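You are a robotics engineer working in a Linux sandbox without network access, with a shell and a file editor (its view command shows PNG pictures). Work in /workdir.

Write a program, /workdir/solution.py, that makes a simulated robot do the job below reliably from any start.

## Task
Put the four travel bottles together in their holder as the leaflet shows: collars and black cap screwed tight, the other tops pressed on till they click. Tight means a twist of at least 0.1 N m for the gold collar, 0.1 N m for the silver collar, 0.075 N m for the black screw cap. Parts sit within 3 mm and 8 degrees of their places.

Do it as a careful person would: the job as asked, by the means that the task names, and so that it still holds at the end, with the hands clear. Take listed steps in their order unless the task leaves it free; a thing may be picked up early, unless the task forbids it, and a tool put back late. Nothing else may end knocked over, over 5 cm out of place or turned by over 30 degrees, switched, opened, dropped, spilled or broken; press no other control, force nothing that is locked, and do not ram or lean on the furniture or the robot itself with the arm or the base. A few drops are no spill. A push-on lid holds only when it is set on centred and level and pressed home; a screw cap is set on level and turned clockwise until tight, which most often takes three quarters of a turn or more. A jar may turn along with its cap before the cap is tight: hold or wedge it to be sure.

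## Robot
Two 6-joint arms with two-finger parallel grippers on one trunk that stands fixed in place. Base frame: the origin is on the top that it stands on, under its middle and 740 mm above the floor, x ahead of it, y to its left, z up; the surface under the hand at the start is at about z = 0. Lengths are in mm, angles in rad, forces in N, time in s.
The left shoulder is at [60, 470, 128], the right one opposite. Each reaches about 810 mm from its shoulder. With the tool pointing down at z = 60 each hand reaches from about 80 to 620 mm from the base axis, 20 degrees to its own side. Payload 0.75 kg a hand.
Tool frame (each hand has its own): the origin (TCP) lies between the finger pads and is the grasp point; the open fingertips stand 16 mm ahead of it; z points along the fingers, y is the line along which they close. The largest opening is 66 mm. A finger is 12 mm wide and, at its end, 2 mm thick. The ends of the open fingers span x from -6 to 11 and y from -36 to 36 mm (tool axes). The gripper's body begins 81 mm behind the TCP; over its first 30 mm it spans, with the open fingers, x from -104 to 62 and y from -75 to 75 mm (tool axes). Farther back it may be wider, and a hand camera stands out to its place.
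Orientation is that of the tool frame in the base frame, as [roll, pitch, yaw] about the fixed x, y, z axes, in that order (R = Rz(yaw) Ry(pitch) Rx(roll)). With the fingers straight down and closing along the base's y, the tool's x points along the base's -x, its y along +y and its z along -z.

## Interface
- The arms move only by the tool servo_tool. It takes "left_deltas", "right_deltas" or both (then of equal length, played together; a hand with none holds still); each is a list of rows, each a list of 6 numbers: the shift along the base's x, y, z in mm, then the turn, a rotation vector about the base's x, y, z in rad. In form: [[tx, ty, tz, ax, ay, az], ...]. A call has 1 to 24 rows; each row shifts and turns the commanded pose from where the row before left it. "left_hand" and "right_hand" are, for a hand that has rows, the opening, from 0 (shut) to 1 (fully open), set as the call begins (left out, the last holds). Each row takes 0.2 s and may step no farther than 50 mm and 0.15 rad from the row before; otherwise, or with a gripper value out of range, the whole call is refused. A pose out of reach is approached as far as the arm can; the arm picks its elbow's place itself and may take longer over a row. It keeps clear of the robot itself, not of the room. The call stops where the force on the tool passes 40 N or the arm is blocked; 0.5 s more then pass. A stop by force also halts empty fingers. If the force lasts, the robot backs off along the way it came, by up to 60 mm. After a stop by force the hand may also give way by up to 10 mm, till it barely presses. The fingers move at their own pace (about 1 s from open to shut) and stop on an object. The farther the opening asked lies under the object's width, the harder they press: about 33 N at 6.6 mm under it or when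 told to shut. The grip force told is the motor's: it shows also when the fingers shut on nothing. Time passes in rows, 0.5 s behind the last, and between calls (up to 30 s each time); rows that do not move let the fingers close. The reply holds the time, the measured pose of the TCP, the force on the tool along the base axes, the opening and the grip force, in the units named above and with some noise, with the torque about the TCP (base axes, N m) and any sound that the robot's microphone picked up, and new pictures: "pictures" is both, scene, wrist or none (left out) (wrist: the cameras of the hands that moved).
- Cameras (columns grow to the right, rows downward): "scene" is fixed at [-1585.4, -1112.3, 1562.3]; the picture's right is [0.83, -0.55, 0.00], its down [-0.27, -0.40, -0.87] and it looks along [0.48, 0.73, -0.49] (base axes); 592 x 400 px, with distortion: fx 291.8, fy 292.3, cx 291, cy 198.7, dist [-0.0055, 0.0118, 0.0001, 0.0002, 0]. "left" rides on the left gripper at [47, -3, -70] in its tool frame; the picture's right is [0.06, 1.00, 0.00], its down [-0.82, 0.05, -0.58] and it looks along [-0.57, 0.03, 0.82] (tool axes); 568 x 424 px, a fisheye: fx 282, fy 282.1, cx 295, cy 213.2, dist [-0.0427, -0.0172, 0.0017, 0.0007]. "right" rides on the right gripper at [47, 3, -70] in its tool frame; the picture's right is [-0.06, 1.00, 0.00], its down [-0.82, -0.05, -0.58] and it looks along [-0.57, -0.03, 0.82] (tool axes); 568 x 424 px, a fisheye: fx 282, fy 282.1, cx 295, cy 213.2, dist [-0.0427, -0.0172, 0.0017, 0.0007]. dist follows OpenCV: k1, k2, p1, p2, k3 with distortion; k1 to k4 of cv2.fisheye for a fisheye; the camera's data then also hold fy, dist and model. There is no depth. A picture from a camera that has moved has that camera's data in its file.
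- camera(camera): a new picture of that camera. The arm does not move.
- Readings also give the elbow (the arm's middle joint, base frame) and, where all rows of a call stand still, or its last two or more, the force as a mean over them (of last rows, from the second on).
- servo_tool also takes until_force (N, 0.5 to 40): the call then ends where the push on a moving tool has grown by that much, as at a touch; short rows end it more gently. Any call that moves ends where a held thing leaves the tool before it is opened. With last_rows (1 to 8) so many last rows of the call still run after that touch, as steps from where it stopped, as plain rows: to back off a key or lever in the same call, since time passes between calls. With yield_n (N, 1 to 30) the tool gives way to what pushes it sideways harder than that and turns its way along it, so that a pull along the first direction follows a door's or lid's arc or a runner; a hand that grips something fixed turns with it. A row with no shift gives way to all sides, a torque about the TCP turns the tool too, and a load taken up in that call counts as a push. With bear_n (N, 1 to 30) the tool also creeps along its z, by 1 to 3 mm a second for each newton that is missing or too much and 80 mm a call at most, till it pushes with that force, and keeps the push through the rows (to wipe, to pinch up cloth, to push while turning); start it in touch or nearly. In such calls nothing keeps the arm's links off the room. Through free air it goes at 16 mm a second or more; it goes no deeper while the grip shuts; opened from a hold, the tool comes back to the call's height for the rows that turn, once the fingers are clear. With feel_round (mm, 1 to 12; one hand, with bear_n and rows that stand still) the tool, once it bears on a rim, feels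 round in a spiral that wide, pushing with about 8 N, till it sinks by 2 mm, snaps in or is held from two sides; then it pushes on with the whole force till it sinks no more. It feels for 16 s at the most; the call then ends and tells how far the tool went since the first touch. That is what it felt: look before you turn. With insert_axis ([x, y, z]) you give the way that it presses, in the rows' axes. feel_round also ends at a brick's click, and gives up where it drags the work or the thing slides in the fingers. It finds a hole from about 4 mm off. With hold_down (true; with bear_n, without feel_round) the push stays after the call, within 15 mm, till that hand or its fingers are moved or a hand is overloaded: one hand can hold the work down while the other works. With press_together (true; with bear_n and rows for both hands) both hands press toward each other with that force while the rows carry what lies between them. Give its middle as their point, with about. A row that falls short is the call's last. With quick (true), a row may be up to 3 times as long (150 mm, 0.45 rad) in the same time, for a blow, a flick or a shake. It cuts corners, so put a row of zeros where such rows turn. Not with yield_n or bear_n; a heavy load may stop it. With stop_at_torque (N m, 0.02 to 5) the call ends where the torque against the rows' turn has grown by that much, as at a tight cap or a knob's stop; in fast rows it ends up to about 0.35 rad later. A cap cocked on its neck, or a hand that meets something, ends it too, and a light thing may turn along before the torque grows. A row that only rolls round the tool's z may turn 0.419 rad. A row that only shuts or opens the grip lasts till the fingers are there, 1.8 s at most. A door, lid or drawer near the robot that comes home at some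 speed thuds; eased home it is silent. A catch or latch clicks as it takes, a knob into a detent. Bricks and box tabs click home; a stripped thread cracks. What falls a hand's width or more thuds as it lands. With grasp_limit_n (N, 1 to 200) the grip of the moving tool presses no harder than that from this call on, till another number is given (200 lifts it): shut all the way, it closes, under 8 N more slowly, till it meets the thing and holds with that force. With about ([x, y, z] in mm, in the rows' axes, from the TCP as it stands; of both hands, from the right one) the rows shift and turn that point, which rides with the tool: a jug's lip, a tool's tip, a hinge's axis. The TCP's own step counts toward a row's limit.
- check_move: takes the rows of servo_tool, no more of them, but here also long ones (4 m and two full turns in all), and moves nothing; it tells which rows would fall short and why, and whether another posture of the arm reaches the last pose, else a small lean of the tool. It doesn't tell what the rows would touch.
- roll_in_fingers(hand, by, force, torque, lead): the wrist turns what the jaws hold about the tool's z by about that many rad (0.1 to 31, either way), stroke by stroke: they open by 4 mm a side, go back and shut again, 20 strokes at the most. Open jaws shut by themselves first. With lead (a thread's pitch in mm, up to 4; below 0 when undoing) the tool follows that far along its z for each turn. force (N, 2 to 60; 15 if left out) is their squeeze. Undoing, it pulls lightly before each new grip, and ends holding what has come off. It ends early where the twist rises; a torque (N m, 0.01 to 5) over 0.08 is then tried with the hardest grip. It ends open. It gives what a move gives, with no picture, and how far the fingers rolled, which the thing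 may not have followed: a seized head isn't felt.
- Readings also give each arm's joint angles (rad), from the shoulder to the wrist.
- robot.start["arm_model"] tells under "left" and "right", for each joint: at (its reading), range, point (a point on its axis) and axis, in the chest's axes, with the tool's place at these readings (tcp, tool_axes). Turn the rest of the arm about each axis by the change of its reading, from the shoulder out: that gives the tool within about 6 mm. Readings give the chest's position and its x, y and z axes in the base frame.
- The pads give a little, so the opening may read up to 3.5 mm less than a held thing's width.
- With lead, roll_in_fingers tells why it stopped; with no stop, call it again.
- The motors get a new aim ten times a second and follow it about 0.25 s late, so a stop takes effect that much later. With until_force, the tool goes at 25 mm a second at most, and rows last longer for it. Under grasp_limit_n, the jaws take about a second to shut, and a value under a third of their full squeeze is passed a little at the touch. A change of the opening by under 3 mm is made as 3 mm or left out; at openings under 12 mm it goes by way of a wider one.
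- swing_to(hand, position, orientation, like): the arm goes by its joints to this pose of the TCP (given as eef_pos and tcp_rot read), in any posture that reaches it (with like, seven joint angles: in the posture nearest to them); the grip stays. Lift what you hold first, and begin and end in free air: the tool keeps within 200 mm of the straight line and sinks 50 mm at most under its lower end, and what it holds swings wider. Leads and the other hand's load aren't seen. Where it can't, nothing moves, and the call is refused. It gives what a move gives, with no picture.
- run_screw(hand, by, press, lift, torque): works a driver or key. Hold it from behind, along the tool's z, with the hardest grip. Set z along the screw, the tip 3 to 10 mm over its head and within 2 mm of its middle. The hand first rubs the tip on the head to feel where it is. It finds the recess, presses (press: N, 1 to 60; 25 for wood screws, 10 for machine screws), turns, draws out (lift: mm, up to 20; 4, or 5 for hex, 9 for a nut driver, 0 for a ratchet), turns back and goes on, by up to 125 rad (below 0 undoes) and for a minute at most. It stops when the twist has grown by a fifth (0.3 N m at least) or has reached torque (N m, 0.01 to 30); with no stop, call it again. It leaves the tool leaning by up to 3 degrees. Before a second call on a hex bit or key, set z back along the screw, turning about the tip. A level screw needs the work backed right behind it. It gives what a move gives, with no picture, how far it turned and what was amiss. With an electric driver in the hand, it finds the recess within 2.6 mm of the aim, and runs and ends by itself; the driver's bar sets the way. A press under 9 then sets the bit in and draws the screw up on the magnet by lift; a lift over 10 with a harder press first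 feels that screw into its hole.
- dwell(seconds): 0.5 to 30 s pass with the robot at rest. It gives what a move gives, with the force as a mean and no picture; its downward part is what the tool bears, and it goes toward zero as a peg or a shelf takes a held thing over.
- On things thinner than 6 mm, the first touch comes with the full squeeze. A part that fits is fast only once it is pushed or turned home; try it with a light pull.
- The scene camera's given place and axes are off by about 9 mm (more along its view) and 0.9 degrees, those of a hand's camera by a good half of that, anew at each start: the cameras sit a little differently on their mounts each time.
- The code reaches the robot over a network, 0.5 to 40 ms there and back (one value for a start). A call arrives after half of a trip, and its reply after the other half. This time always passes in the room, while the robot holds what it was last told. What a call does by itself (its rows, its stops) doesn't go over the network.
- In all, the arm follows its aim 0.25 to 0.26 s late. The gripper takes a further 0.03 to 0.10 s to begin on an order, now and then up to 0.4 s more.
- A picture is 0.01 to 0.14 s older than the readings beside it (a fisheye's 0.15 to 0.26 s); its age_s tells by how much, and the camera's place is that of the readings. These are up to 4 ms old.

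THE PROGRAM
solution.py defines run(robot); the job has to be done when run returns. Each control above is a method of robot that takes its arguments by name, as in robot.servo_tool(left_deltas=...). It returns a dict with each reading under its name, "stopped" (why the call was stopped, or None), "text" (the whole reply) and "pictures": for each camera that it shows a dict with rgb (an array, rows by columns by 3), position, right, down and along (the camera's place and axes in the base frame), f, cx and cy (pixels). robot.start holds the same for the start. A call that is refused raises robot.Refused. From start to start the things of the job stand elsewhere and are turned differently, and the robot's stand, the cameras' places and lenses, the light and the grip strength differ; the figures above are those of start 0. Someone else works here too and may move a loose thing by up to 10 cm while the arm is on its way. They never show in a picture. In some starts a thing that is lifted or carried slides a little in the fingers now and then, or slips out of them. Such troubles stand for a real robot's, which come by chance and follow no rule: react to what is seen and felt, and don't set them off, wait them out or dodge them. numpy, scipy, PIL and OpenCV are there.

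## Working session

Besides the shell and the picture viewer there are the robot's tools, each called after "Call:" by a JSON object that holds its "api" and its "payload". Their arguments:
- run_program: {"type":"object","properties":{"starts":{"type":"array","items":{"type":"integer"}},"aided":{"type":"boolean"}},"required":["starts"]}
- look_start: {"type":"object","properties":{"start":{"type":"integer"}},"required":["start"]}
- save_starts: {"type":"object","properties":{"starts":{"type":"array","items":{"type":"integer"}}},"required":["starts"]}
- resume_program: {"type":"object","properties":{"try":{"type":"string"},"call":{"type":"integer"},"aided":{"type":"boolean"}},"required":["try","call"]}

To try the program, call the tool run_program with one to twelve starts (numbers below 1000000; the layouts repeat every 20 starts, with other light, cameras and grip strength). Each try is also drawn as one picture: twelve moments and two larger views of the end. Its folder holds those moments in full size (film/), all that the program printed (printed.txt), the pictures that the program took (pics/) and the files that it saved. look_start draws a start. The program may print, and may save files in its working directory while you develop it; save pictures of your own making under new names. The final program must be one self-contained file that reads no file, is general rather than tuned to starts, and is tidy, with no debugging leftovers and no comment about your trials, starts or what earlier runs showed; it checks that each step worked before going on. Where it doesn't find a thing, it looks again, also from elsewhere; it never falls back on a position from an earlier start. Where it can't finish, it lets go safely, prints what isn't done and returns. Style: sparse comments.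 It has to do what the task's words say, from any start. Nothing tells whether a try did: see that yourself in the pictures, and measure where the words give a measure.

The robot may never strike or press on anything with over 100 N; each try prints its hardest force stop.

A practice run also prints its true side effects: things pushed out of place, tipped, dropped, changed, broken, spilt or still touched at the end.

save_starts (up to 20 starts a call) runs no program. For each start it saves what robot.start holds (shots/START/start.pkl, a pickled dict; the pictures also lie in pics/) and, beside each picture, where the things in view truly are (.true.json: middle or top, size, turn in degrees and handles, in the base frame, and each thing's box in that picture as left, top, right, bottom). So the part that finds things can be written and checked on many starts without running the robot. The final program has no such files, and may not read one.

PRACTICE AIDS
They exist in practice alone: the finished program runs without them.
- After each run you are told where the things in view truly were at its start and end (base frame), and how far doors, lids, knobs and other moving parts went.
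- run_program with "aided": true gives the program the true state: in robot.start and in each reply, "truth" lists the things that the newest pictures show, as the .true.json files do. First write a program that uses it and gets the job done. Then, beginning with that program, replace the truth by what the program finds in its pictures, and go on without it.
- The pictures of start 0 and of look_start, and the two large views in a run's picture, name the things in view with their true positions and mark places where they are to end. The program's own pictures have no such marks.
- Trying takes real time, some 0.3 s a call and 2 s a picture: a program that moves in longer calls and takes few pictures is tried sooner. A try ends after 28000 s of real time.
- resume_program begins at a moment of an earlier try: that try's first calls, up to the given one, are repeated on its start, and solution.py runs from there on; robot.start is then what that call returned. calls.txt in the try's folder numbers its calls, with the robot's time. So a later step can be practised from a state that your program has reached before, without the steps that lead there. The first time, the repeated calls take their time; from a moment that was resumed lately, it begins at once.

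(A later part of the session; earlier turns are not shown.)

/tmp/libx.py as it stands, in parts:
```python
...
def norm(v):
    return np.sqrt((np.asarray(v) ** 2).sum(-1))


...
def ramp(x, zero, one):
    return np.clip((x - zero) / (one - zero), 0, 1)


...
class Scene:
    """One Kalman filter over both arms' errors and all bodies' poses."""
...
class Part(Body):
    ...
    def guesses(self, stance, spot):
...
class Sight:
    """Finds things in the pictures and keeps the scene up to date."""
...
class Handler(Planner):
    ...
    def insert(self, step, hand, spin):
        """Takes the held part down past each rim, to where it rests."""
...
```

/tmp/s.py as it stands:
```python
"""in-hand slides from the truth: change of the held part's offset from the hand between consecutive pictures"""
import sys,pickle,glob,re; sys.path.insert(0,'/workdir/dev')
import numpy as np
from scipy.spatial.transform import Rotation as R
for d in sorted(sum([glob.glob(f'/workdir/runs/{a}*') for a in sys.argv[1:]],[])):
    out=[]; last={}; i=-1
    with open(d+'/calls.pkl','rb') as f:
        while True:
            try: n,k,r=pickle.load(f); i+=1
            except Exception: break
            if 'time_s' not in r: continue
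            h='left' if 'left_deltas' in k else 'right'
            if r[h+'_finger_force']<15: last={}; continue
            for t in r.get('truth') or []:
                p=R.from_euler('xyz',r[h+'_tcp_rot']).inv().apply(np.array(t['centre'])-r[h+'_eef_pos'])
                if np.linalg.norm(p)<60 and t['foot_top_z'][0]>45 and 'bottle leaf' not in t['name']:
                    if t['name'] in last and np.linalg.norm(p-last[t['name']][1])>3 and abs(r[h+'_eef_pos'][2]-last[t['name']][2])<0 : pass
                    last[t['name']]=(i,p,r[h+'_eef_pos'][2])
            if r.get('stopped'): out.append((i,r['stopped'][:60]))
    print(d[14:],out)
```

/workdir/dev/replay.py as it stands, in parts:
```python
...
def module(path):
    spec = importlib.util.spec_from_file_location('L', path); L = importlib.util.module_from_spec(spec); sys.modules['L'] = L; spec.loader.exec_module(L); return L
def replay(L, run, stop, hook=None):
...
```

View /tmp/o.png

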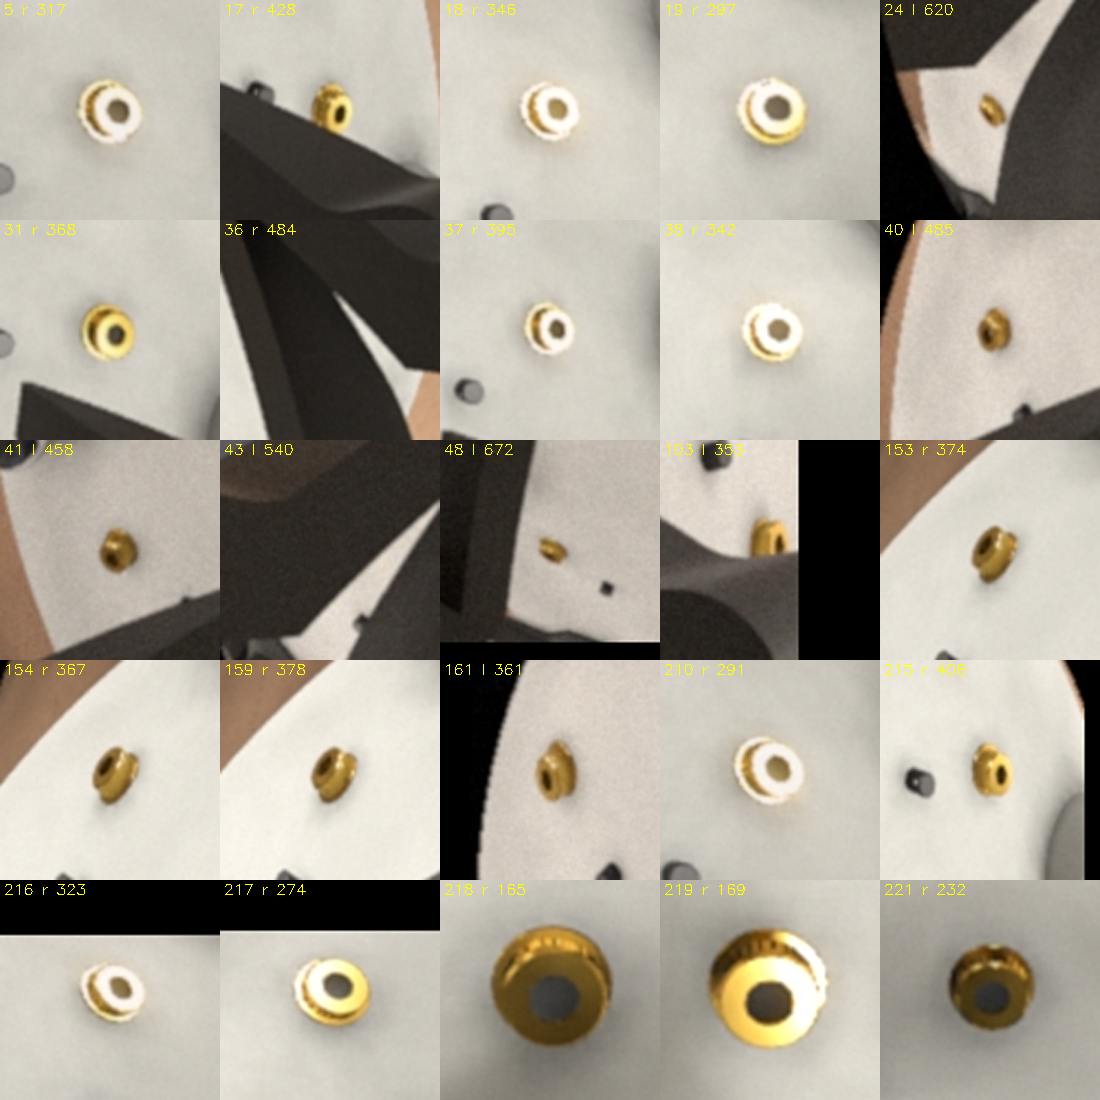

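```bash
cd /workdir; cat src/c_view.py; grep -n "LOOKS" -A14 src/b_shapes.py | head -40; grep -n "gold" src/*.py
```

```text
# ---------------------------------------------------------------- pictures

class Lens:
    def __init__(self, picture):
        self.f = np.array([picture['f'], picture['fy']], np.float32)
        self.c = np.array([picture['cx'], picture['cy']], np.float32)
        self.k = [float(k) for k in picture['dist']]
        self.size = np.array(picture['rgb'].shape[1::-1])

    def bend(self, angle):
        t2, k = np.minimum(angle, 1.2) ** 2, self.k
        return angle * (1 + t2 * (k[0] + t2 * (k[1] + t2 * (k[2] + t2 * k[3]))))

    def project(self, P):
        r = np.hypot(P[..., 0], P[..., 1]) + 1e-9
        return P[..., :2] * (self.bend(np.arctan2(r, P[..., 2])) / r)[..., None] * self.f + self.c

    def rays(self, step):
        flat = (np.dstack(np.meshgrid(*[np.arange(0, n + step, step) for n in self.size])) - self.c) / self.f
        angles = np.linspace(0, 1.6, 300)
        angle = np.interp(norm(flat), self.bend(angles), angles)[..., None]
        return np.dstack([unit(flat) * np.sin(angle), np.cos(angle)])

    def shows(self, uv, margin=4):
        return ((uv > margin) & (uv < self.size - 1 - margin)).all(-1) & (norm(uv - self.c) < .96 * self.f[0] - margin)


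def sample(image, uv, how=cv2.INTER_LINEAR):
    uv = uv.astype(np.float32)
    return cv2.remap(image, uv[..., 0], uv[..., 1], how)


def likeness(hsv, look):
    """0 to 1: how well colours suit a look (a row of LOOK_TABLE, or one row for each row of colours)."""
    hue, spread, s_low, s_high, v_low, v_high = np.asarray(look, np.float32).T[..., None]
    h, s, v = hsv[..., 0], hsv[..., 1], hsv[..., 2]
    off = abs((h + 25 * (s - .3) * (hue == LOOKS['gold'][0]) - hue + 180) % 360 - 180)
    worst = np.minimum.reduce([(spread - off) / 6, (s - s_low) / .12, (s_high - s) / .12,
                               (v - v_low) / .12, (v_high - v) / .12])
    return np.clip(worst + .5, 0, 1)


def to_hsv(colours):
    return cv2.cvtColor(np.maximum(colours, 0).astype(np.float32), cv2.COLOR_RGB2HSV)


class View:
    """A hand camera's picture with the readings of its moment."""

    def __init__(self, picture, h, joints, openings):
        self.rgb, self.lens, self.h, self.joints, self.openings = picture['rgb'], Lens(picture), h, joints, openings
        self.grey = None

    def balance(self, camera, last):
        """Notes the table's colour; `last` is what it was in this camera before."""
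        x, y = np.meshgrid(np.arange(90., 480, 8), np.arange(-500., 500, 8))
        P = apply(inv(camera), np.dstack([x, y, 0 * x]))
        uv = self.lens.project(P)
        colours = sample(self.rgb, uv).astype(np.float32)
        seen = self.lens.shows(uv, 30) & (colours.mean(2) > 80)
        self.grey = np.median(colours[seen], 0) if last is None else last
        seen &= (colours / self.grey).min(2) > .85 * (colours / self.grey).max(2)
        if seen.sum() < 40:
            return
        colours, weight = colours[seen], norm(P[seen]) ** -3
        order = np.argsort(colours.sum(1))
        middle = colours[order[np.searchsorted(np.cumsum(weight[order]), weight.sum() / 2)]].sum()
        self.grey = np.median(colours[abs(colours.sum(1) / middle - 1) < .08], 0)

    def image(self):
        return cv2.GaussianBlur(self.rgb.astype(np.float32), (0, 0), .6) / self.grey


def crossings(shape, T, points, margin):
    """For sight lines to `points` (camera frame): the share of the way at which each enters the shape."""
    eye, rays = -T[:3, 3] @ T[:3, :3], points @ T[:3, :3]
    entry, directions = np.full(len(points), np.inf), unit(rays)
    for solid in shape.solids:
        to_centre = solid.centre - eye
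        near = np.nonzero(to_centre @ to_centre - (directions @ to_centre) ** 2 < (solid.radius + 2 * margin) ** 2)[0]
        if len(near):
            rate = rays[near] @ solid.planes[:, :3].T + 1e-12
            t = (margin - solid.planes[:, :3] @ eye - solid.planes[:, 3]) / rate
            first, last = np.where(rate < 0, t, -np.inf).max(1), np.where(rate > 0, t, np.inf).min(1)
            entry[near] = np.minimum(entry[near], np.where((first < last) & (first > 0), first, np.inf))
    return entry


def outline(lens, shape, T, others, held=False):
    """The shape's visible edge points: pixel, normal in the picture, its rate with the pose, row in shape.edges.

    Of a held part, edges against the dark fingers are left out.
    """
    E = shape.edges
    toward = unit(-T[:3, 3] @ T[:3, :3] - E[:, :3])
    f1, f2, kind = (E[:, 6:9] * toward).sum(1), (E[:, 9:12] * toward).sum(1), E[:, 13]
    inner = np.where(kind == RIM, f1 > .25, (kind == CREASE) & (f1 > .1) & (f2 > 0))
    broad = np.maximum(f1, f2) > np.where(kind == FOOT, .35, 0)
    rows = np.nonzero(inner | (kind != RIM) & (f1 * f2 < 0) & broad)[0]
    P = apply(T, E[rows, :3])
    across = cross(E[rows, 3:6], toward[rows])
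    pixels = E[rows, 12] * norm(across) * lens.f[0] / norm(P) * lens.shows(lens.project(P))
    tally = np.cumsum(pixels) // max(1.5, pixels.sum() / 260)
    keep = np.diff(tally, prepend=0) > 0
    rows, P, across = rows[keep], P[keep], unit(across[keep])
    E, inner = E[rows], inner[rows]
    outward = E[:, 9:12] + E[:, 6:9] * np.where(E[:, 13] == RIM, 0, np.where(inner, -1, 1))[:, None]
    across = (across * np.sign((across * outward).sum(1))[:, None]) @ T[:3, :3].T
    keep = crossings(shape, T, P + .3 * across * ~inner[:, None], 0) > np.where(inner, 1 - 4 / norm(P), 9)
    for other, place in others:
        keep &= crossings(other, place, P, .8) > (1.5 if held and other in FINGERS.values() else 1 - 1.5 / norm(P))
    P, across, rows = P[keep], across[keep], rows[keep]
    uv = lens.project(P)
    along = unit(lens.project(P + .1 * E[keep, 3:6] @ T[:3, :3].T) - uv)
    normal = along[:, ::-1] * [1, -1]
    scale = ((lens.project(P + .1 * across) - uv) * normal).sum(1) * 10
    rate = across * abs(scale)[:, None]
    return uv, normal * np.sign(scale)[:, None], np.c_[rate, cross(P - T[:3, 3], rate)], rows, inner[keep]


def probe(image, uv, normal, looks, inner, reach):
    """The likeliest edges along each normal: offsets and weights, and how well the colour inside suits."""
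    steps = np.arange(-reach - 2, reach + 2.1, .5)
    line = sample(image, uv[:, None] + steps[:, None] * normal[:, None], cv2.INTER_CUBIC)
    hsv = to_hsv(line)
    like = likeness(hsv, LOOK_TABLE[looks])
    slope = norm(line[:, 5:-3] - line[:, 3:-5])
    ratio = (hsv[:, :-8, 2] + .02) / (hsv[:, 8:, 2] + .02)
    names = np.array(LOOK_NAMES)[looks][:, None]
    differs = np.maximum((1 - like[:, 8:]) * (names != 'black'), np.select(
        [names == 'black', inner[:, None] | (names == 'wood'), names == 'silver', names == 'white'],
        [ramp(ratio, .85, .62), ramp(ratio, 1.04, 1.14), .8 + 0 * ratio, ramp(ratio, .6, 1.15)], 0))
    like = np.maximum(like, (names == 'gold') * ramp(hsv[..., 2], 1.2, 1.35))
    weight = like[:, :-8] * differs * slope / (slope + .06) * ramp(slope, .015, .04)
    weight *= .4 + .6 * slope / (slope.max(1, keepdims=True) + 1e-6)
    weight[:, 1:-1] *= (slope[:, 1:-1] >= slope[:, :-2]) & (slope[:, 1:-1] > slope[:, 2:])
    i, j = np.arange(len(uv))[:, None], np.argsort(-weight[:, 1:-1], axis=1)[:, :4] + 1
    before, peak, after = slope[i, j - 1], slope[i, j], slope[i, j + 1]
    offset = steps[j + 4] + np.clip(.25 * (before - after) / np.minimum(before - 2 * peak + after, -1e-6), -.5, .5)
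    return offset, weight[i, j], like[:, len(steps) // 2 - 4]


def likeliest(offset, weight, J, S):
    """The pose step with most edges behind it, out of a grid along the least known directions; and the grid's pitch."""
    values, vectors = np.linalg.eigh(S)
    root = vectors * np.sqrt(np.maximum(values, 0))
    _, sizes, directions = np.linalg.svd(J @ root / len(J) ** .5, full_matrices=False)
    counts = np.minimum(2 * (2 * sizes[:3]).astype(int) + 1, (19, 15, 7))
    axes = [np.linspace(-3, 3, n) if n > 1 else [0] for n in counts]
    grid = np.stack(np.meshgrid(*axes), -1).reshape(-1, 3)
    steps, few = grid @ directions[:3] @ root.T, slice(None, None, 1 + len(J) // 70)
    pitch = max(1., sizes[0] / 4, sizes[1] / 3, sizes[2] / 1.5, sizes[3])
    miss = (offset[few] - (steps @ J[few].T)[..., None]) / pitch
    support = (np.sqrt(weight[few]) / (1 + miss ** 2 / 2) ** 2).max(2).mean(1)
    return steps[np.argmax(support - .006 * (grid ** 2).sum(1))], pitch


class Fit:
    """A shape's pose in the camera frame, drawn onto the edges in the picture from a guess with covariance S.

    Besides the pose it allows for blur that widens the outline, and for a small shift and stretch of the picture.
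    """

    def __init__(self, lens, image, shape, guess, S, others, held=False):
        self.quality, self.count, self.surprise, self.T = 0., 0, 0., guess
        prior = np.diag(np.r_[np.zeros(6), .35, .25, .25, .002] ** 2)
        prior[:6, :6] = S
        z, blur = np.zeros(10), None
        for _ in range(6):
            self.T, at = nudged(guess, z), np.r_[z[:6], np.zeros(4)]
            uv, normal, J, rows, inner = outline(lens, shape, self.T, others, held)
            if len(uv) < 12:
                return
            first = blur is None
            if first:
                blur = float(np.clip(np.sqrt(np.percentile((J @ S * J).sum(1), 90)), 1.6, 12))
            slop = np.hypot(.45, shape.edges[rows, 15] * norm(J[:, :3]))
            J = np.c_[J, ~inner, normal, ((uv - lens.c) * normal).sum(1)]
            looks = shape.edges[rows, 14].astype(int)
            if held:
                looks[looks == LOOK_NAMES.index('white')] = LOOK_NAMES.index('silver')
            offset, weight, inside = probe(image, uv, normal, looks, inner, math.ceil(2.5 * blur + 2))
            if first:
                z[:6], pitch = likeliest(offset, weight, J[:, :6], S)
                blur = min(blur, 1.6 * pitch)
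            for sigma in np.hypot(np.outer([1, .8, .6, .45], blur), slop):
                miss = (offset - (J @ (z - at))[:, None]) / sigma[:, None]
                w = weight / (1 + miss ** 2 / 6) ** 3.5
                total = w.sum(1)
                target = (w * offset).sum(1) / (total + 1e-9)
                trust = total / (total + .1) * min(1, 100 / len(uv)) / sigma ** 2
                A, b = (J.T * trust) @ J, J.T @ (trust * target)
                z = prior @ np.linalg.solve(np.eye(10) + A @ prior, b + A @ at)
            if blur <= .8 and abs(J[:, :6] @ (z - at)[:6]).max() < .7:
                break
            blur = max(.8, .45 * blur)
        gain = A[:6, 6:] @ np.linalg.inv(A[6:, 6:] + np.linalg.inv(prior[6:, 6:]))
        self.information, self.pull = A[:6, :6] - gain @ A[6:, :6], b[:6] - gain @ b[6:]
        miss = (offset - (J @ (z - at))[:, None]) / np.hypot(slop, .9)[:, None]
        self.found = (ramp(weight, .03, .2) * np.exp(-.5 * miss ** 2)).max(1)
        self.rows, self.count = rows, len(rows)
        self.quality, self.filled = self.found.mean(), inside.mean()
        self.surprise = float(z[:6] @ np.linalg.solve(S + 1e-8 * np.eye(6), z[:6]))
4:LOOKS = {
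5-    'blue': (227, 22, .25, 2, .12, 9), 'green': (132, 35, .25, 2, .10, 9), 'orange': (22, 7, .54, 2, .25, 9),
6-    'magenta': (342, 12, .45, 2, .25, 9), 'red': (4, 10, .48, 2, .25, 9), 'gold': (52, 11, .25, 2, .15, 9),
7-    'pink': (348, 18, .25, 2, .35, 9), 'wood': (35, 10, .25, .72, .30, 9), 'black': (0, 999, -1, .35, -1, .72),
8-    'white': (0, 999, -1, .22, .62, 9), 'silver': (0, 999, -1, .30, .12, 9)}
9:LOOK_NAMES = list(LOOKS)
10:LOOK_TABLE = np.array(list(LOOKS.values()), np.float32)
11-OUTLINE, CREASE, FOOT, RIM = range(4)
12-
13-
14-def edge_points(a, b, n1, n2, kind, look, slop):
15-    """Rows of: point, tangent, the two face normals, length, kind of edge, look, and how far off it may lie."""
16-    length = norm(b - a)
17-    n = max(1, round(length / 1.5))
18-    rest = np.r_[(b - a) / length, n1, n2, length / n, kind, LOOK_NAMES.index(look), slop]
19-    return np.c_[a + np.outer((np.arange(n) + .5) / n, b - a), np.tile(rest, (n, 1))]
20-
21-
22-class Solid:
23-    """A convex piece. Without a look it only hides and obstructs."""
24-
src/b_shapes.py:6:    'magenta': (342, 12, .45, 2, .25, 9), 'red': (4, 10, .48, 2, .25, 9), 'gold': (52, 11, .25, 2, .15, 9),
src/b_things.py:11:PROPPED = {'spray pump': 7, 'pipette': 5, 'gold collar': -15}
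src/b_things.py:51:    'gold collar': Shape(turned('gold', (0, 16.5), (1.8, 16.5)),
src/b_things.py:52:                         turned('gold', (1.8, 13.6), (12.8, 13.6), (14.3, 12.5)),
src/b_things.py:53:                         rims=[opening(ring(14.3, 6.45), UP, 'gold', .15)]),
src/c_view.py:37:    off = abs((h + 25 * (s - .3) * (hue == LOOKS['gold'][0]) - hue + 180) % 360 - 180)
src/c_view.py:133:    like = np.maximum(like, (names == 'gold') * ramp(hsv[..., 2], 1.2, 1.35))
src/i_plan.py:54:            if name == 'gold collar' and abs(lean) > 40:
src/i_plan.py:76:    Step('gold collar', 'spray bottle', 65, 5, [33, 11], 10, 27.2, 11.5, screwed=True),
```

```bash
cd /workdir; cat > /tmp/k4.py <<'E'
"""gold fits under two glare ramps, along a replay with the old one"""
import sys; sys.path.insert(0,'/workdir/dev')
from at import *
import glob
src='\n\n'.join(open(f).read() for f in sorted(glob.glob('/tmp/src_057/*.py'))).replace("ramp(hsv[..., 2], 1.2, 1.35)","ramp(hsv[..., 2], *GL)")+"\nGL=[1.2,1.35]\n"
run=sys.argv[1]; p='/tmp/libx_%s.py'%run; open(p,'w').write(src)
L=module(p); tp=[]; out=[]; inside=[0]; D=[]
t0=L.Sight.try_poses
def tr(s,part,views,guesses):
    inside[0]=1
    if part.name=='gold collar':
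        L.GL[:]=1.1,1.22; n=t0(s,part,views,guesses)[0]; L.GL[:]=1.2,1.35
    r=t0(s,part,views,guesses); inside[0]=0
    if part.name=='gold collar' and max(n,r[0])>.3: out.append('%d %s z%.1f %.2f>%.2f'%(tp[0].n,guesses[0][0][:2,3].round(),guesses[0][0][2,2],r[0],n))
    return r
L.Sight.try_poses=tr
f0=L.Scene.fit
def fit(s,view,image,body,noise=0.):
    r=f0(s,view,image,body,noise)
    if body.name=='gold collar' and not inside[0]:
        L.GL[:]=1.1,1.22; n=f0(s,view,image,body,noise); L.GL[:]=1.2,1.35
        D.append((n.quality-r.quality,np.linalg.norm(n.T[:3,3]-r.T[:3,3])))
    return r
L.Scene.fit=fit
replay(L,run,int(sys.argv[2]),tp.append); D=np.array(D+[(0,0)]); print(run,out[:14],D.min(0),D.max(0))
E
cd /tmp/w/start260 && (ls /workdir/runs | grep ^057 | timeout 570 xargs -P2 -I{} python /tmp/k4.py {} 310)
```

```text
057_start367 ['26 [ 228. -354.] z1.0 0.90>0.90'] [-0.01  0.  ] [0.01 0.07]
057_start359 ['26 [ 465. -318.] z1.0 0.92>0.92'] [0. 0.] [0.02 0.16]
057_start368 ['26 [351.  48.] z1.0 0.93>0.93'] [-0.01  0.  ] [0.02 0.02]
057_start370 ['26 [120. 156.] z1.0 0.93>0.93'] [-0.01  0.  ] [0.   0.07]
057_start369 ['26 [  54. -141.] z1.0 0.24>0.85', '50 [  51. -141.] z1.0 0.26>0.88', '50 [  47. -144.] z-0.3 0.35>0.69', '50 [  51. -141.] z-1.0 0.14>0.72', '50 [  51. -141.] z1.0 0.26>0.88', '50 [  47. -144.] z-0.3 0.35>0.69', '50 [  51. -141.] z-1.0 0.14>0.72', '217 [  51. -141.] z1.0 0.35>0.84', '217 [  44. -144.] z-0.3 0.45>0.69', '217 [251. -27.] z-0.3 0.16>0.44', '217 [  51. -141.] z-1.0 0.29>0.70', '217 [261. -33.] z-1.0 0.19>0.35', '217 [  49. -144.] z0.9 0.45>0.80', '217 [  46. -144.] z0.7 0.43>0.75'] [-0.02  0.  ] [0.15 0.18]
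057_start371 ['26 [183. -66.] z1.0 0.91>0.91'] [-0.03  0.  ] [0.04 0.21]
057_start373 ['26 [ 465. -309.] z1.0 0.93>0.93'] [-0.01  0.  ] [0.02 0.1 ]
057_start374 ['26 [ 252. -435.] z1.0 0.89>0.89'] [0. 0.] [0.09 0.34]
057_start376 ['26 [ 150. -111.] z1.0 0.94>0.94'] [-0.  0.] [0.04 0.09]
057_start379 ['26 [ 462. -318.] z1.0 0.92>0.92'] [-0.02  0.  ] [0.02 0.04]
057_start387 ['26 [ 231. -354.] z1.0 0.92>0.92'] [-0.02  0.  ] [0.02 0.06]
057_start388 ['26 [354.  39.] z1.0 0.92>0.92'] [-0.01  0.  ] [0.24 0.52]
```

```bash
cd /workdir; sed -i 's/ramp(hsv\[..., 2\], 1.2, 1.35)/ramp(hsv[..., 2], 1.1, 1.22)/' src/c_view.py; grep -n "1.1, 1.22" src/c_view.py; for s in 373 387; do grep -n "TROUBLE" -B3 -A3 runs/057_start$s/out.txt | cut -c1-170; done; grep -h " stock " runs/05[2467]_*/out.txt | awk '{m=100; for(i=NF-13;i<=NF;i++) if($i<m){m=$i;k=i-NF+13}; print m,k}' | sort -n | head -12 | tr '\n' ';'; grep -c "NOT found" runs/05[2467]_*/out.txt | grep -v ":0"
```

```text
133:    like = np.maximum(like, (names == 'gold') * ramp(hsv[..., 2], 1.1, 1.22))
47-[336 580s]   end? [-0.51  0.86 -0.  ]
48-   MOVED 339 black screw cap [361.0, -40.0, 11.0] [393.0, -129.0, 11.0] 120.0 -140.0 90
49-[339 591s]     unseen black screw cap (393 -129 z-2 yaw-140 tilt90)
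50:[339 591s] TROUBLE Lost('not where it was') F[-10 -10   0] M[-0.17  0.02 -0.08] op 65.5 0N
51-[342 603s]   found black screw cap 0.75 [384 -128 z11 tilt90] (393 -129 z-2 yaw-140 tilt90)
52-[342 603s]   end? [-0.66  0.75 -0.  ]
53-[343 612s]   end: [-0.66  0.76 -0.  ]
69-   MOVED 455 spray head [392.0, -303.0, 7.0] [439.0, -265.0, 7.0] -63.0 -64.0 0
70-[455 803s]     unseen spray head (439 -265 z0 yaw-64 tilt0)
71-[456 805s]     unseen spray head (439 -265 z0 yaw-64 tilt0)
72:[456 805s] TROUBLE Lost('not where it was') F[1 1 3] M[-0.14  0.06 -0.04] op 31.9 0N
73-[458 809s]   found spray head 0.84 [442 -265 z-0 tilt0] (439 -265 z0 yaw-64 tilt0)
74-[458 809s]   end? [-0.  0.  1.]
75-[459 815s]   end: [-0.  0.  1.]
35 5;69 1;71 5;71 9;71 9;72 9;73 9;74 5;75 9;76 10;76 2;76 9;runs/056_start344/out.txt:1
runs/057_start369/out.txt:2
```

```bash
cd /workdir; cat src/i_plan.py; cat src/g_hand.py
```

```text
# ---------------------------------------------------------------- choosing grasps

SPINS = np.arange(0, 360, 15) * DEG
LEANS = sorted({sign * lean for lean in (0, 15, 30, 45, 52, 60, 75, 90, 110, 125, 132, 140) for sign in (1, -1)})
SKEW = np.where(np.arange(len(SPINS)) % 6, np.inf, 0)
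PLUMB = -.98
STAGING_AREAS = (180, 0), (380, 0), (260, -270), (260, 270)


class Grip:
    """T is the part's pose in the tool; the fingers meet it that far up its axis, where it is that wide."""

    def __init__(self, R, at, depth, width, cost=0., aside=0., give=4.):
        self.T = pose(R, [aside, 0, depth] - at * R[:, 2])
        self.at, self.width, self.cost, self.give = at, width, cost, give

    def holds(self, opening, margin=0.):
        return -self.give - margin < opening - self.width < 2 + margin

    def clears(self, shape):
        """Whether the fingers keep off the wider pieces of the part."""
        wider = [solid for solid in shape.solids if solid.corners[:, 0].max() > self.width / 2 + .5]
        points = apply(inv(self.T), FINGER_POINTS + [0, self.width / 2, 0])
        return not wider or Shape(*wider).distance(points).min() > 2.5


class Step:
    """Where a part goes and how it is handled.

    seat: height of its lower end over the bottle's foot (a bottle's: over the table); rest: how far above that it
    comes to rest before it is fixed; gates: the heights above the seat at which it has to pass a rim;
    at, width, depth: where on the part, and how far along the tool's z, it is gripped;
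    onto: the part that it is centred on.
    """

    def __init__(self, name, bottle, seat, rest, gates, at, width, depth, onto=None, screwed=False):
        self.name, self.bottle, self.seat, self.rest, self.gates = name, bottle, seat, rest, gates
        self.onto, self.screwed = onto or bottle, screwed
        shape, self.grips = SHAPES[name], {}
        length = shape.high[2]
        for lean in LEANS:
            R = tool_axes(0, lean * DEG).T
            for up in range(4):
                grip = Grip(R, at + up, depth, width, give=GIVE.get(name, 4))
                if grip.clears(shape):
                    self.grips[lean] = grip
                    break
            if name in POCKETS and abs(lean) > 40:
                across_corners = math.sqrt(2) * shape.corners[:, :2].sum(1).max()
                self.grips['faces', lean] = Grip(R, .55 * length - 4, 8, 2 * shape.high[0], 1 + SKEW)
                self.grips['corners', lean] = Grip(R, .55 * length - 4, 8, across_corners, 3 + np.roll(SKEW, 3))
            if name in HANGS and abs(lean) > 40:
                self.grips['tube', lean] = Grip(R, HANGS[name] / 2, 11.5, 2 * shape.solids[0].corners[:, 0].max(), 3.)
            if name == 'gold collar' and abs(lean) > 40:
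                self.grips['flange', lean] = Grip(R, 1, depth, 2 * shape.high[0], 4.)
        for side in (1, -1) if name in ROLLING else ():
            self.grips['ends', side] = Grip(rot([side * math.pi / 2, 0, 0]), length / 2, depth, length, 2., give=8.)
        self.pushes = [Grip(tool_axes(0, lean * DEG).T, length, 16, 6, aside=2.5) for lean in (0, 10, -10)]
        self.from_above = [self.grips[lean] for lean in (0, 15, -15) if lean in self.grips]
        self.pointed, self.shallow = name in HANGS, gates[-1] - rest < 3

    def slant_cost(self, hold):
        """A part that barely engages is pressed on before it is let go, which takes a grip from straight above."""
        return 12. * (self.shallow and hold[2, 2] > PLUMB)


STEPS = [
    Step('spray bottle', None, 8, 0, [18], 69.5, 19.2, 11.5),
    Step('dropper bottle', None, 8, 0, [18], 63.5, 16.2, 11.5),
    Step('roller bottle', None, 8, 0, [18], 69.5, 14.2, 11.5),
    Step('dabber bottle', None, 8, 0, [18], 49.5, 16.2, 11.5),
    Step('spray pump', 'spray bottle', 12.5, 0, [61.5, 7.5], 71, 12.1, 10),
    Step('pipette', 'dropper bottle', 10.5, 0, [57.5], 67, 8.2, 10),
    Step('roller ball', 'roller bottle', 66, 2.5, [8], 14, 14, 12.5),
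    Step('glass stopper', 'dabber bottle', 12, 1, [42, 8], 54, 17.3, 9),
    Step('gold collar', 'spray bottle', 65, 5, [33, 11], 10, 27.2, 11.5, screwed=True),
    Step('silver collar', 'dropper bottle', 59, 4.5, [25, 12], 8.5, 24, 10.5, screwed=True),
    Step('black screw cap', 'roller bottle', 64, 4.5, [25, 10], 18, 22, 10, screwed=True),
    Step('spray head', 'spray bottle', 91, 6, [7], 8.5, 14, 10.5, 'spray pump'),
    Step('red bulb', 'dropper bottle', 73, 2, [11], 17, 17.8, 11.5, 'pipette'),
    Step('blue cap', 'spray bottle', 67, 2, [38, 12], 30, 33.7, 7)]
STEP_OF = {step.name: step for step in STEPS}


class Place:
    """A pose to put a part in, the cost of each grasp there, and the cost of the rest of the way.

    squared: the part fits there only in quarter turns about its axis.
    """

    def __init__(self, T, lift, costs, onward, squared=False):
        self.T, self.lift, self.costs, self.onward = T, lift, costs, onward
        self.turns = SKEW if squared else np.zeros(len(SPINS))


class Planner(Desk):
    due = None

    def base(self, step):
        return self.parts[step.bottle] if step.bottle else self.sight.holder

    def target(self, step):
        if step.bottle:
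            bottle, mate = self.base(step).T, self.parts[step.onto]
            aside = apply(inv(bottle) @ mate.T, [0, 0, mate.height])[:2] if mate.on else (0, 0)
            return bottle @ pose(p=(*aside, step.seat))
        return self.base(step).T @ pose(p=(0, POCKETS[step.name][0], step.seat))

    def lift(self, part):
        """How far the part has to rise to come free."""
        return max(30, part.on.T[2, 3] + part.on.shape.high[2] - part.T[2, 3] + 10 if part.on else 0)

    def rating(self, h, part, tool, width, lift):
        """The cost of working at this tool pose; infinite where it is out of reach or too tight."""
        if tool[2, 2] > -.4 or abs(tool[2, 1]) > .45 or slack(ik(h, tool)) < -.03:
            return np.inf
        gap = self.room.gap(tool, width + 8, [part], floor=6, limit=10)
        postures = [self.scene.joints_for(h, shifted(tool, z * UP)) for z in (0, lift)] if gap > -1 else [None]
        if min(map(slack, postures)) < .04 or self.room.arm_gap(h, postures[0]) < 10:
            return np.inf
        tilt = math.acos(min(1, -tool[2, 2]))
        tightness = 4 * ramp(gap, 7, 0) ** 2 + 8 * ramp(gap, 1, -1)
        posture = max(map(strain, postures)) + self.hands[h].qualms(postures[1])
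        return posture + tightness + 6 * tool[2, 1] ** 2 + .5 * tilt + .6 * tilt ** 2

    def ratings(self, h, part, T, hold, width, lift):
        tools = T @ np.array([pose(rz(spin)) for spin in SPINS]) @ inv(hold)
        return np.array([self.rating(h, part, tool, width, lift) for tool in tools])

    def costs(self, step, T, lift):
        """For each hand, grip and spin: the cost of gripping the part where it has the pose T."""
        return np.array([[self.ratings(h, self.parts[step.name], T, grip.T, grip.width, lift) + grip.cost / 2
                          for grip in step.grips.values()] for h in HANDS])

    def free_spots(self, part):
        grid = np.stack(np.meshgrid(np.arange(120, 480, 15), np.arange(-400, 401, 15), 15), -1).reshape(-1, 3)
        room = distance_to(grid, self.room.shapes([part]), 80)
        return [grid[np.argmin(norm(grid[:, :2] - area) + 12 * (80 - room)), :2] for area in STAGING_AREAS]

    def places(self, step):
        """The part's own place, if its step is due; then poses on the table from which it could be taken afresh."""
        part, own = self.parts[step.name], None
        if step is self.due:
            target, lift = self.target(step), step.gates[0] + 20
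            slants = [[step.slant_cost(grip.T)] for grip in step.grips.values()]
            own = Place(target, lift, self.costs(step, target, lift) + slants, 0., part.square)
            yield own
        stances = [(UPRIGHT, 0, 0)] if part.height < 3.45 * part.foot else []
        stances += itertools.product([LYING], range(0, 360, 45), (0, 45)[:1 + part.square])
        spots = self.free_spots(part)
        for spot, (stance, yaw, roll) in itertools.product(spots, stances):
            T = part.resting(stance, spot, yaw * DEG, roll * DEG)
            costs = self.costs(step, T, 30)
            onward = min((costs.min(2) + own.costs.min(2)).min(), 30) if own else 0
            toppled = stance == LYING and part.usual == UPRIGHT
            yield Place(T, 30, costs, 2.5 + onward + 4 * toppled + 2 * (roll > 0), part.square and toppled)
        for spot in spots if part.hand else ():
            yield Place(part.grounded(self.scene.placed(part)[0][:3, :3], spot), 30, None, 60.)

    def plan(self, step):
        """The hand, grip and spin to take the part with; None if there is no way."""
        part, best = self.parts[step.name], (np.inf,)
        start = self.costs(step, part.T, self.lift(part) + 3)
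        start[HANDS.index(OTHER[self.active])] += .3
        for place in self.places(step):
            turns = [np.roll(place.turns, k) for k in range(len(SPINS))]
            total = start[..., None] + place.costs[..., None, :] + turns + place.onward
            best = min(best, (total.min(), *np.unravel_index(total.argmin(), total.shape)))
            if best[0] < 5.5 or np.isinf(start.min()):
                break
        if np.isfinite(best[0]):
            return HANDS[best[1]], list(step.grips.values())[best[2]], SPINS[best[3]]

    def destination(self, step, width, reluctance):
        """Where to put the held part, given how it lies in the fingers: the place and the spin about its axis."""
        part, best = self.parts[step.name], (np.inf, None, None)
        for place in self.places(step):
            total = self.ratings(part.hand, part, place.T, part.T, width, place.lift) + place.turns
            total += place.onward or reluctance
            if total.min() < best[0]:
                best = total.min(), place, SPINS[total.argmin()]
            if best[0] < 5.5:
                break
        if np.isinf(best[0]):
            raise Trouble('nowhere to put it')
        return best[1:]

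    def approach(self, step, grips, wound=False):
        """The hand, grip and spin for a part on its place, by the first grip that will do; if asked, wound back."""
        part = self.parts[step.name]
        for grip in grips:
            costs = np.array([self.ratings(h, part, part.T, grip.T, grip.width, 22) + .3 * (h != self.active)
                              for h in HANDS])
            costs += [8 * (part.pinched @ part.T[:3, :3] @ rz(spin) @ grip.T[1, :3]) ** 2 for spin in SPINS]
            if np.isfinite(costs.min()):
                i, k = np.unravel_index(costs.argmin(), costs.shape)
                h = HANDS[i]
                if wound:
                    k = min(np.nonzero(np.isfinite(costs[i]))[0], key=lambda n: SIDE[h] * self.scene.joints_for(
                        h, part.T @ pose(rz(SPINS[n])) @ inv(grip.T))[5])
                return h, grip, SPINS[k]
        raise Trouble('no way to grip it')
# ---------------------------------------------------------------- one hand

PAD = np.array([0, 0, 10.])


def through(postures, step=.04):
    """Closely spaced postures on the line through the given ones."""
    return [q for a, b in zip(postures, postures[1:]) for q in np.linspace(a, b, int(abs(b - a).max() / step) + 2)[1:]]


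class Hand:
    """Moves in the scene's true coordinates."""

    def __init__(self, link, h, sight, room):
        self.link, self.h, self.sight, self.scene, self.room = link, h, sight, sight.scene, room
        self.arm = Arm(link, h)
        self.bound_for, self.mishaps = self.arm.q, []

    @property
    def tool(self):
        return self.scene.tool(self.h)[0]

    @property
    def opening(self):
        return self.link.opening(self.h)

    @property
    def held(self):
        return next((b for b in self.scene.bodies if b.hand == self.h and b.T is not None), None)

    def gap_at(self, q, opening):
        load = self.held and (self.held.shape, self.held.T)
        return min(self.room.gap(self.scene.tool(self.h, q)[0], opening, load=load), self.room.arm_gap(self.h, q))

    def qualms(self, q):
        """The cost of going back to a posture in which something went wrong."""
        return sum(3 * math.exp(-(norm(q - mishap) / .35) ** 2) for mishap in self.mishaps)

    def raised(self, q, by):
        """The posture that much higher, drawn in toward the shoulder as far as need be."""
        T = fk(self.h, q)
        inward = unit((shoulder(self.h) - T[:3, 3]) * [1, 1, 0])
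        for back in (0, 25, 50, 80, -40, 120) if by else ():
            higher = ik(self.h, shifted(T, by * UP + back * inward))
            if slack(higher) > 0:
                return higher
        return q

    def route(self, goal, opening):
        """The posture after each row on the lowest way that keeps clear, even with its corners cut."""
        start, best = self.arm.q, (-np.inf, None)
        ends = [(fk(self.h, q)[:3, 3], .6 * self.gap_at(q, opening)) for q in (start, goal)]
        for detour, z in itertools.product(range(3), (0, 110, 160, 210, 270, 330)):
            a, b = (self.raised(q, max(0, z - p[2])) for q, (p, _) in zip((start, goal), ends))
            middle = (a + b) / 2
            if detour:
                middle[:5] = (middle[0], min(a[0], b[0]) - .3)[detour - 1], -.3, 1.7, 0, 1.5
            path = self.arm.paced_along(through([start, a, middle, b, goal]), .75 if self.held else .95)
            spare = 1.
            for q in through([start, *(path[1:] + path[:-1]) / 2, goal]):
                here = fk(self.h, q)[:3, 3]
                wanted = min([16] + [gap + .15 * norm(here - p) for p, gap in ends])
                spare = min(spare, self.gap_at(q, opening) - wanted)
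                if spare < min(best[0], 0):
                    break
            if spare > best[0]:
                best = spare, path
            if spare >= 0:
                break
        if best[0] < -10:
            raise Trouble('no clear way')
        return best[1]

    def travel(self, goal, opening=None, look=False):
        """Takes the joints to `goal` through free air."""
        self.bound_for = goal
        path = self.route(goal, max(self.opening, opening or 0))
        if not self.arm.follow(path, opening=opening, pictures='wrist' if look else 'none'):
            raise Blocked('stopped on the way')

    def line_to(self, goal):
        start = self.tool
        twist = twist_to(start, goal)
        n = int(max(norm(twist[:3]) / 8, norm(twist[3:]) / .05)) + 1
        path = [self.scene.joints_for(self.h, nudged(start, twist * k / n)) for k in range(1, n + 1)]
        if any(q is None for q in path):
            raise Trouble('out of reach')
        return path

    def move(self, goal, speed=.35, look=False, **options):
        return self.arm.run(self.line_to(goal), speed, pictures='wrist' if look else 'none', **options)

    def rise(self, by, **options):
        while by > 10 and self.scene.joints_for(self.h, shifted(self.tool, by * UP)) is None:
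            by -= 5
        return self.move(shifted(self.tool, by * UP), **options)

    def miss(self, goal, point):
        """The twist from the tool's pose to `goal`, about a point that rides with the tool."""
        return twist_to(self.tool @ pose(p=point), goal @ pose(p=point))

    def ease(self, goal, point=PAD, speed=.15, look=False, **options):
        """A short move. The waist follows small steps poorly, so it keeps still where the wrist can stand in."""
        path = self.line_to(goal)
        J = carry_over(goal[:3, :3] @ point) @ jacobian(self.h, path[-1])
        weights = np.array([1, 1, 1, 20, 20, 20])
        step = np.r_[1, np.linalg.lstsq(J[:, 1:] * weights[:, None], -J[:, 0] * weights, rcond=None)[0]]
        if norm((J @ step)[3:]) * abs(path[-1][0] - self.arm.q[0]) < DEG:
            path = [q + step * (self.arm.q[0] - q[0]) for q in path]
        return self.arm.run(path, speed, pictures='wrist' if look else 'none', **options)

    def settle(self, goal, point=PAD, within=1., height=1.2, tries=6):
        for _ in range(tries):
            if self.arm.bearing:
                goal = shifted(goal, max(0, 1.5 - self.miss(goal, point)[2]) * UP)
            miss = self.miss(goal, point)
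            there = norm(miss[:2]) < within and abs(miss[2]) < height and norm(miss[3:]) < 1.6 * DEG
            if there or self.link.reply['stopped'] or not self.ease(goal, point):
                break

    def push(self, force, rows=4, roll=0., line=None, **options):
        """Leads the joints by as much as it takes to bear down with that force, rolling the tool meanwhile.

        With `line`, a posture, the tool keeps to the upright line and the lean that it has there.
        """
        arm = self.arm
        q = arm.q + [0, 0, 0, 0, 0, SIDE[self.h] * roll]
        if line is not None:
            T, kept = fk(self.h, q), fk(self.h, line)
            q = ik(self.h, pose(turn_onto(T[:3, 2], kept[:3, 2]) @ T[:3, :3], [*kept[:2, 3], T[2, 3]]))
        lead = jacobian(self.h, q)[2] * -force / 1000 / STIFFNESS
        aim = q - arm.sag(q) + lead + np.clip(2 * lead, -arm.play, arm.play)
        return arm.send([arm.aim + (aim - arm.aim) * k / rows for k in range(1, rows + 1)], **options)

    def view(self):
        """The picture that came with the last move, or a new one."""
        pictures = self.link.reply.get('pictures', {})
        picture = pictures.pop(self.h, None) or self.link.robot.camera(camera=self.h)['pictures'][self.h]
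        return self.scene.view(self.h, picture)

    def grip(self, opening, rows=3):
        self.arm.send([], rows, opening)
```

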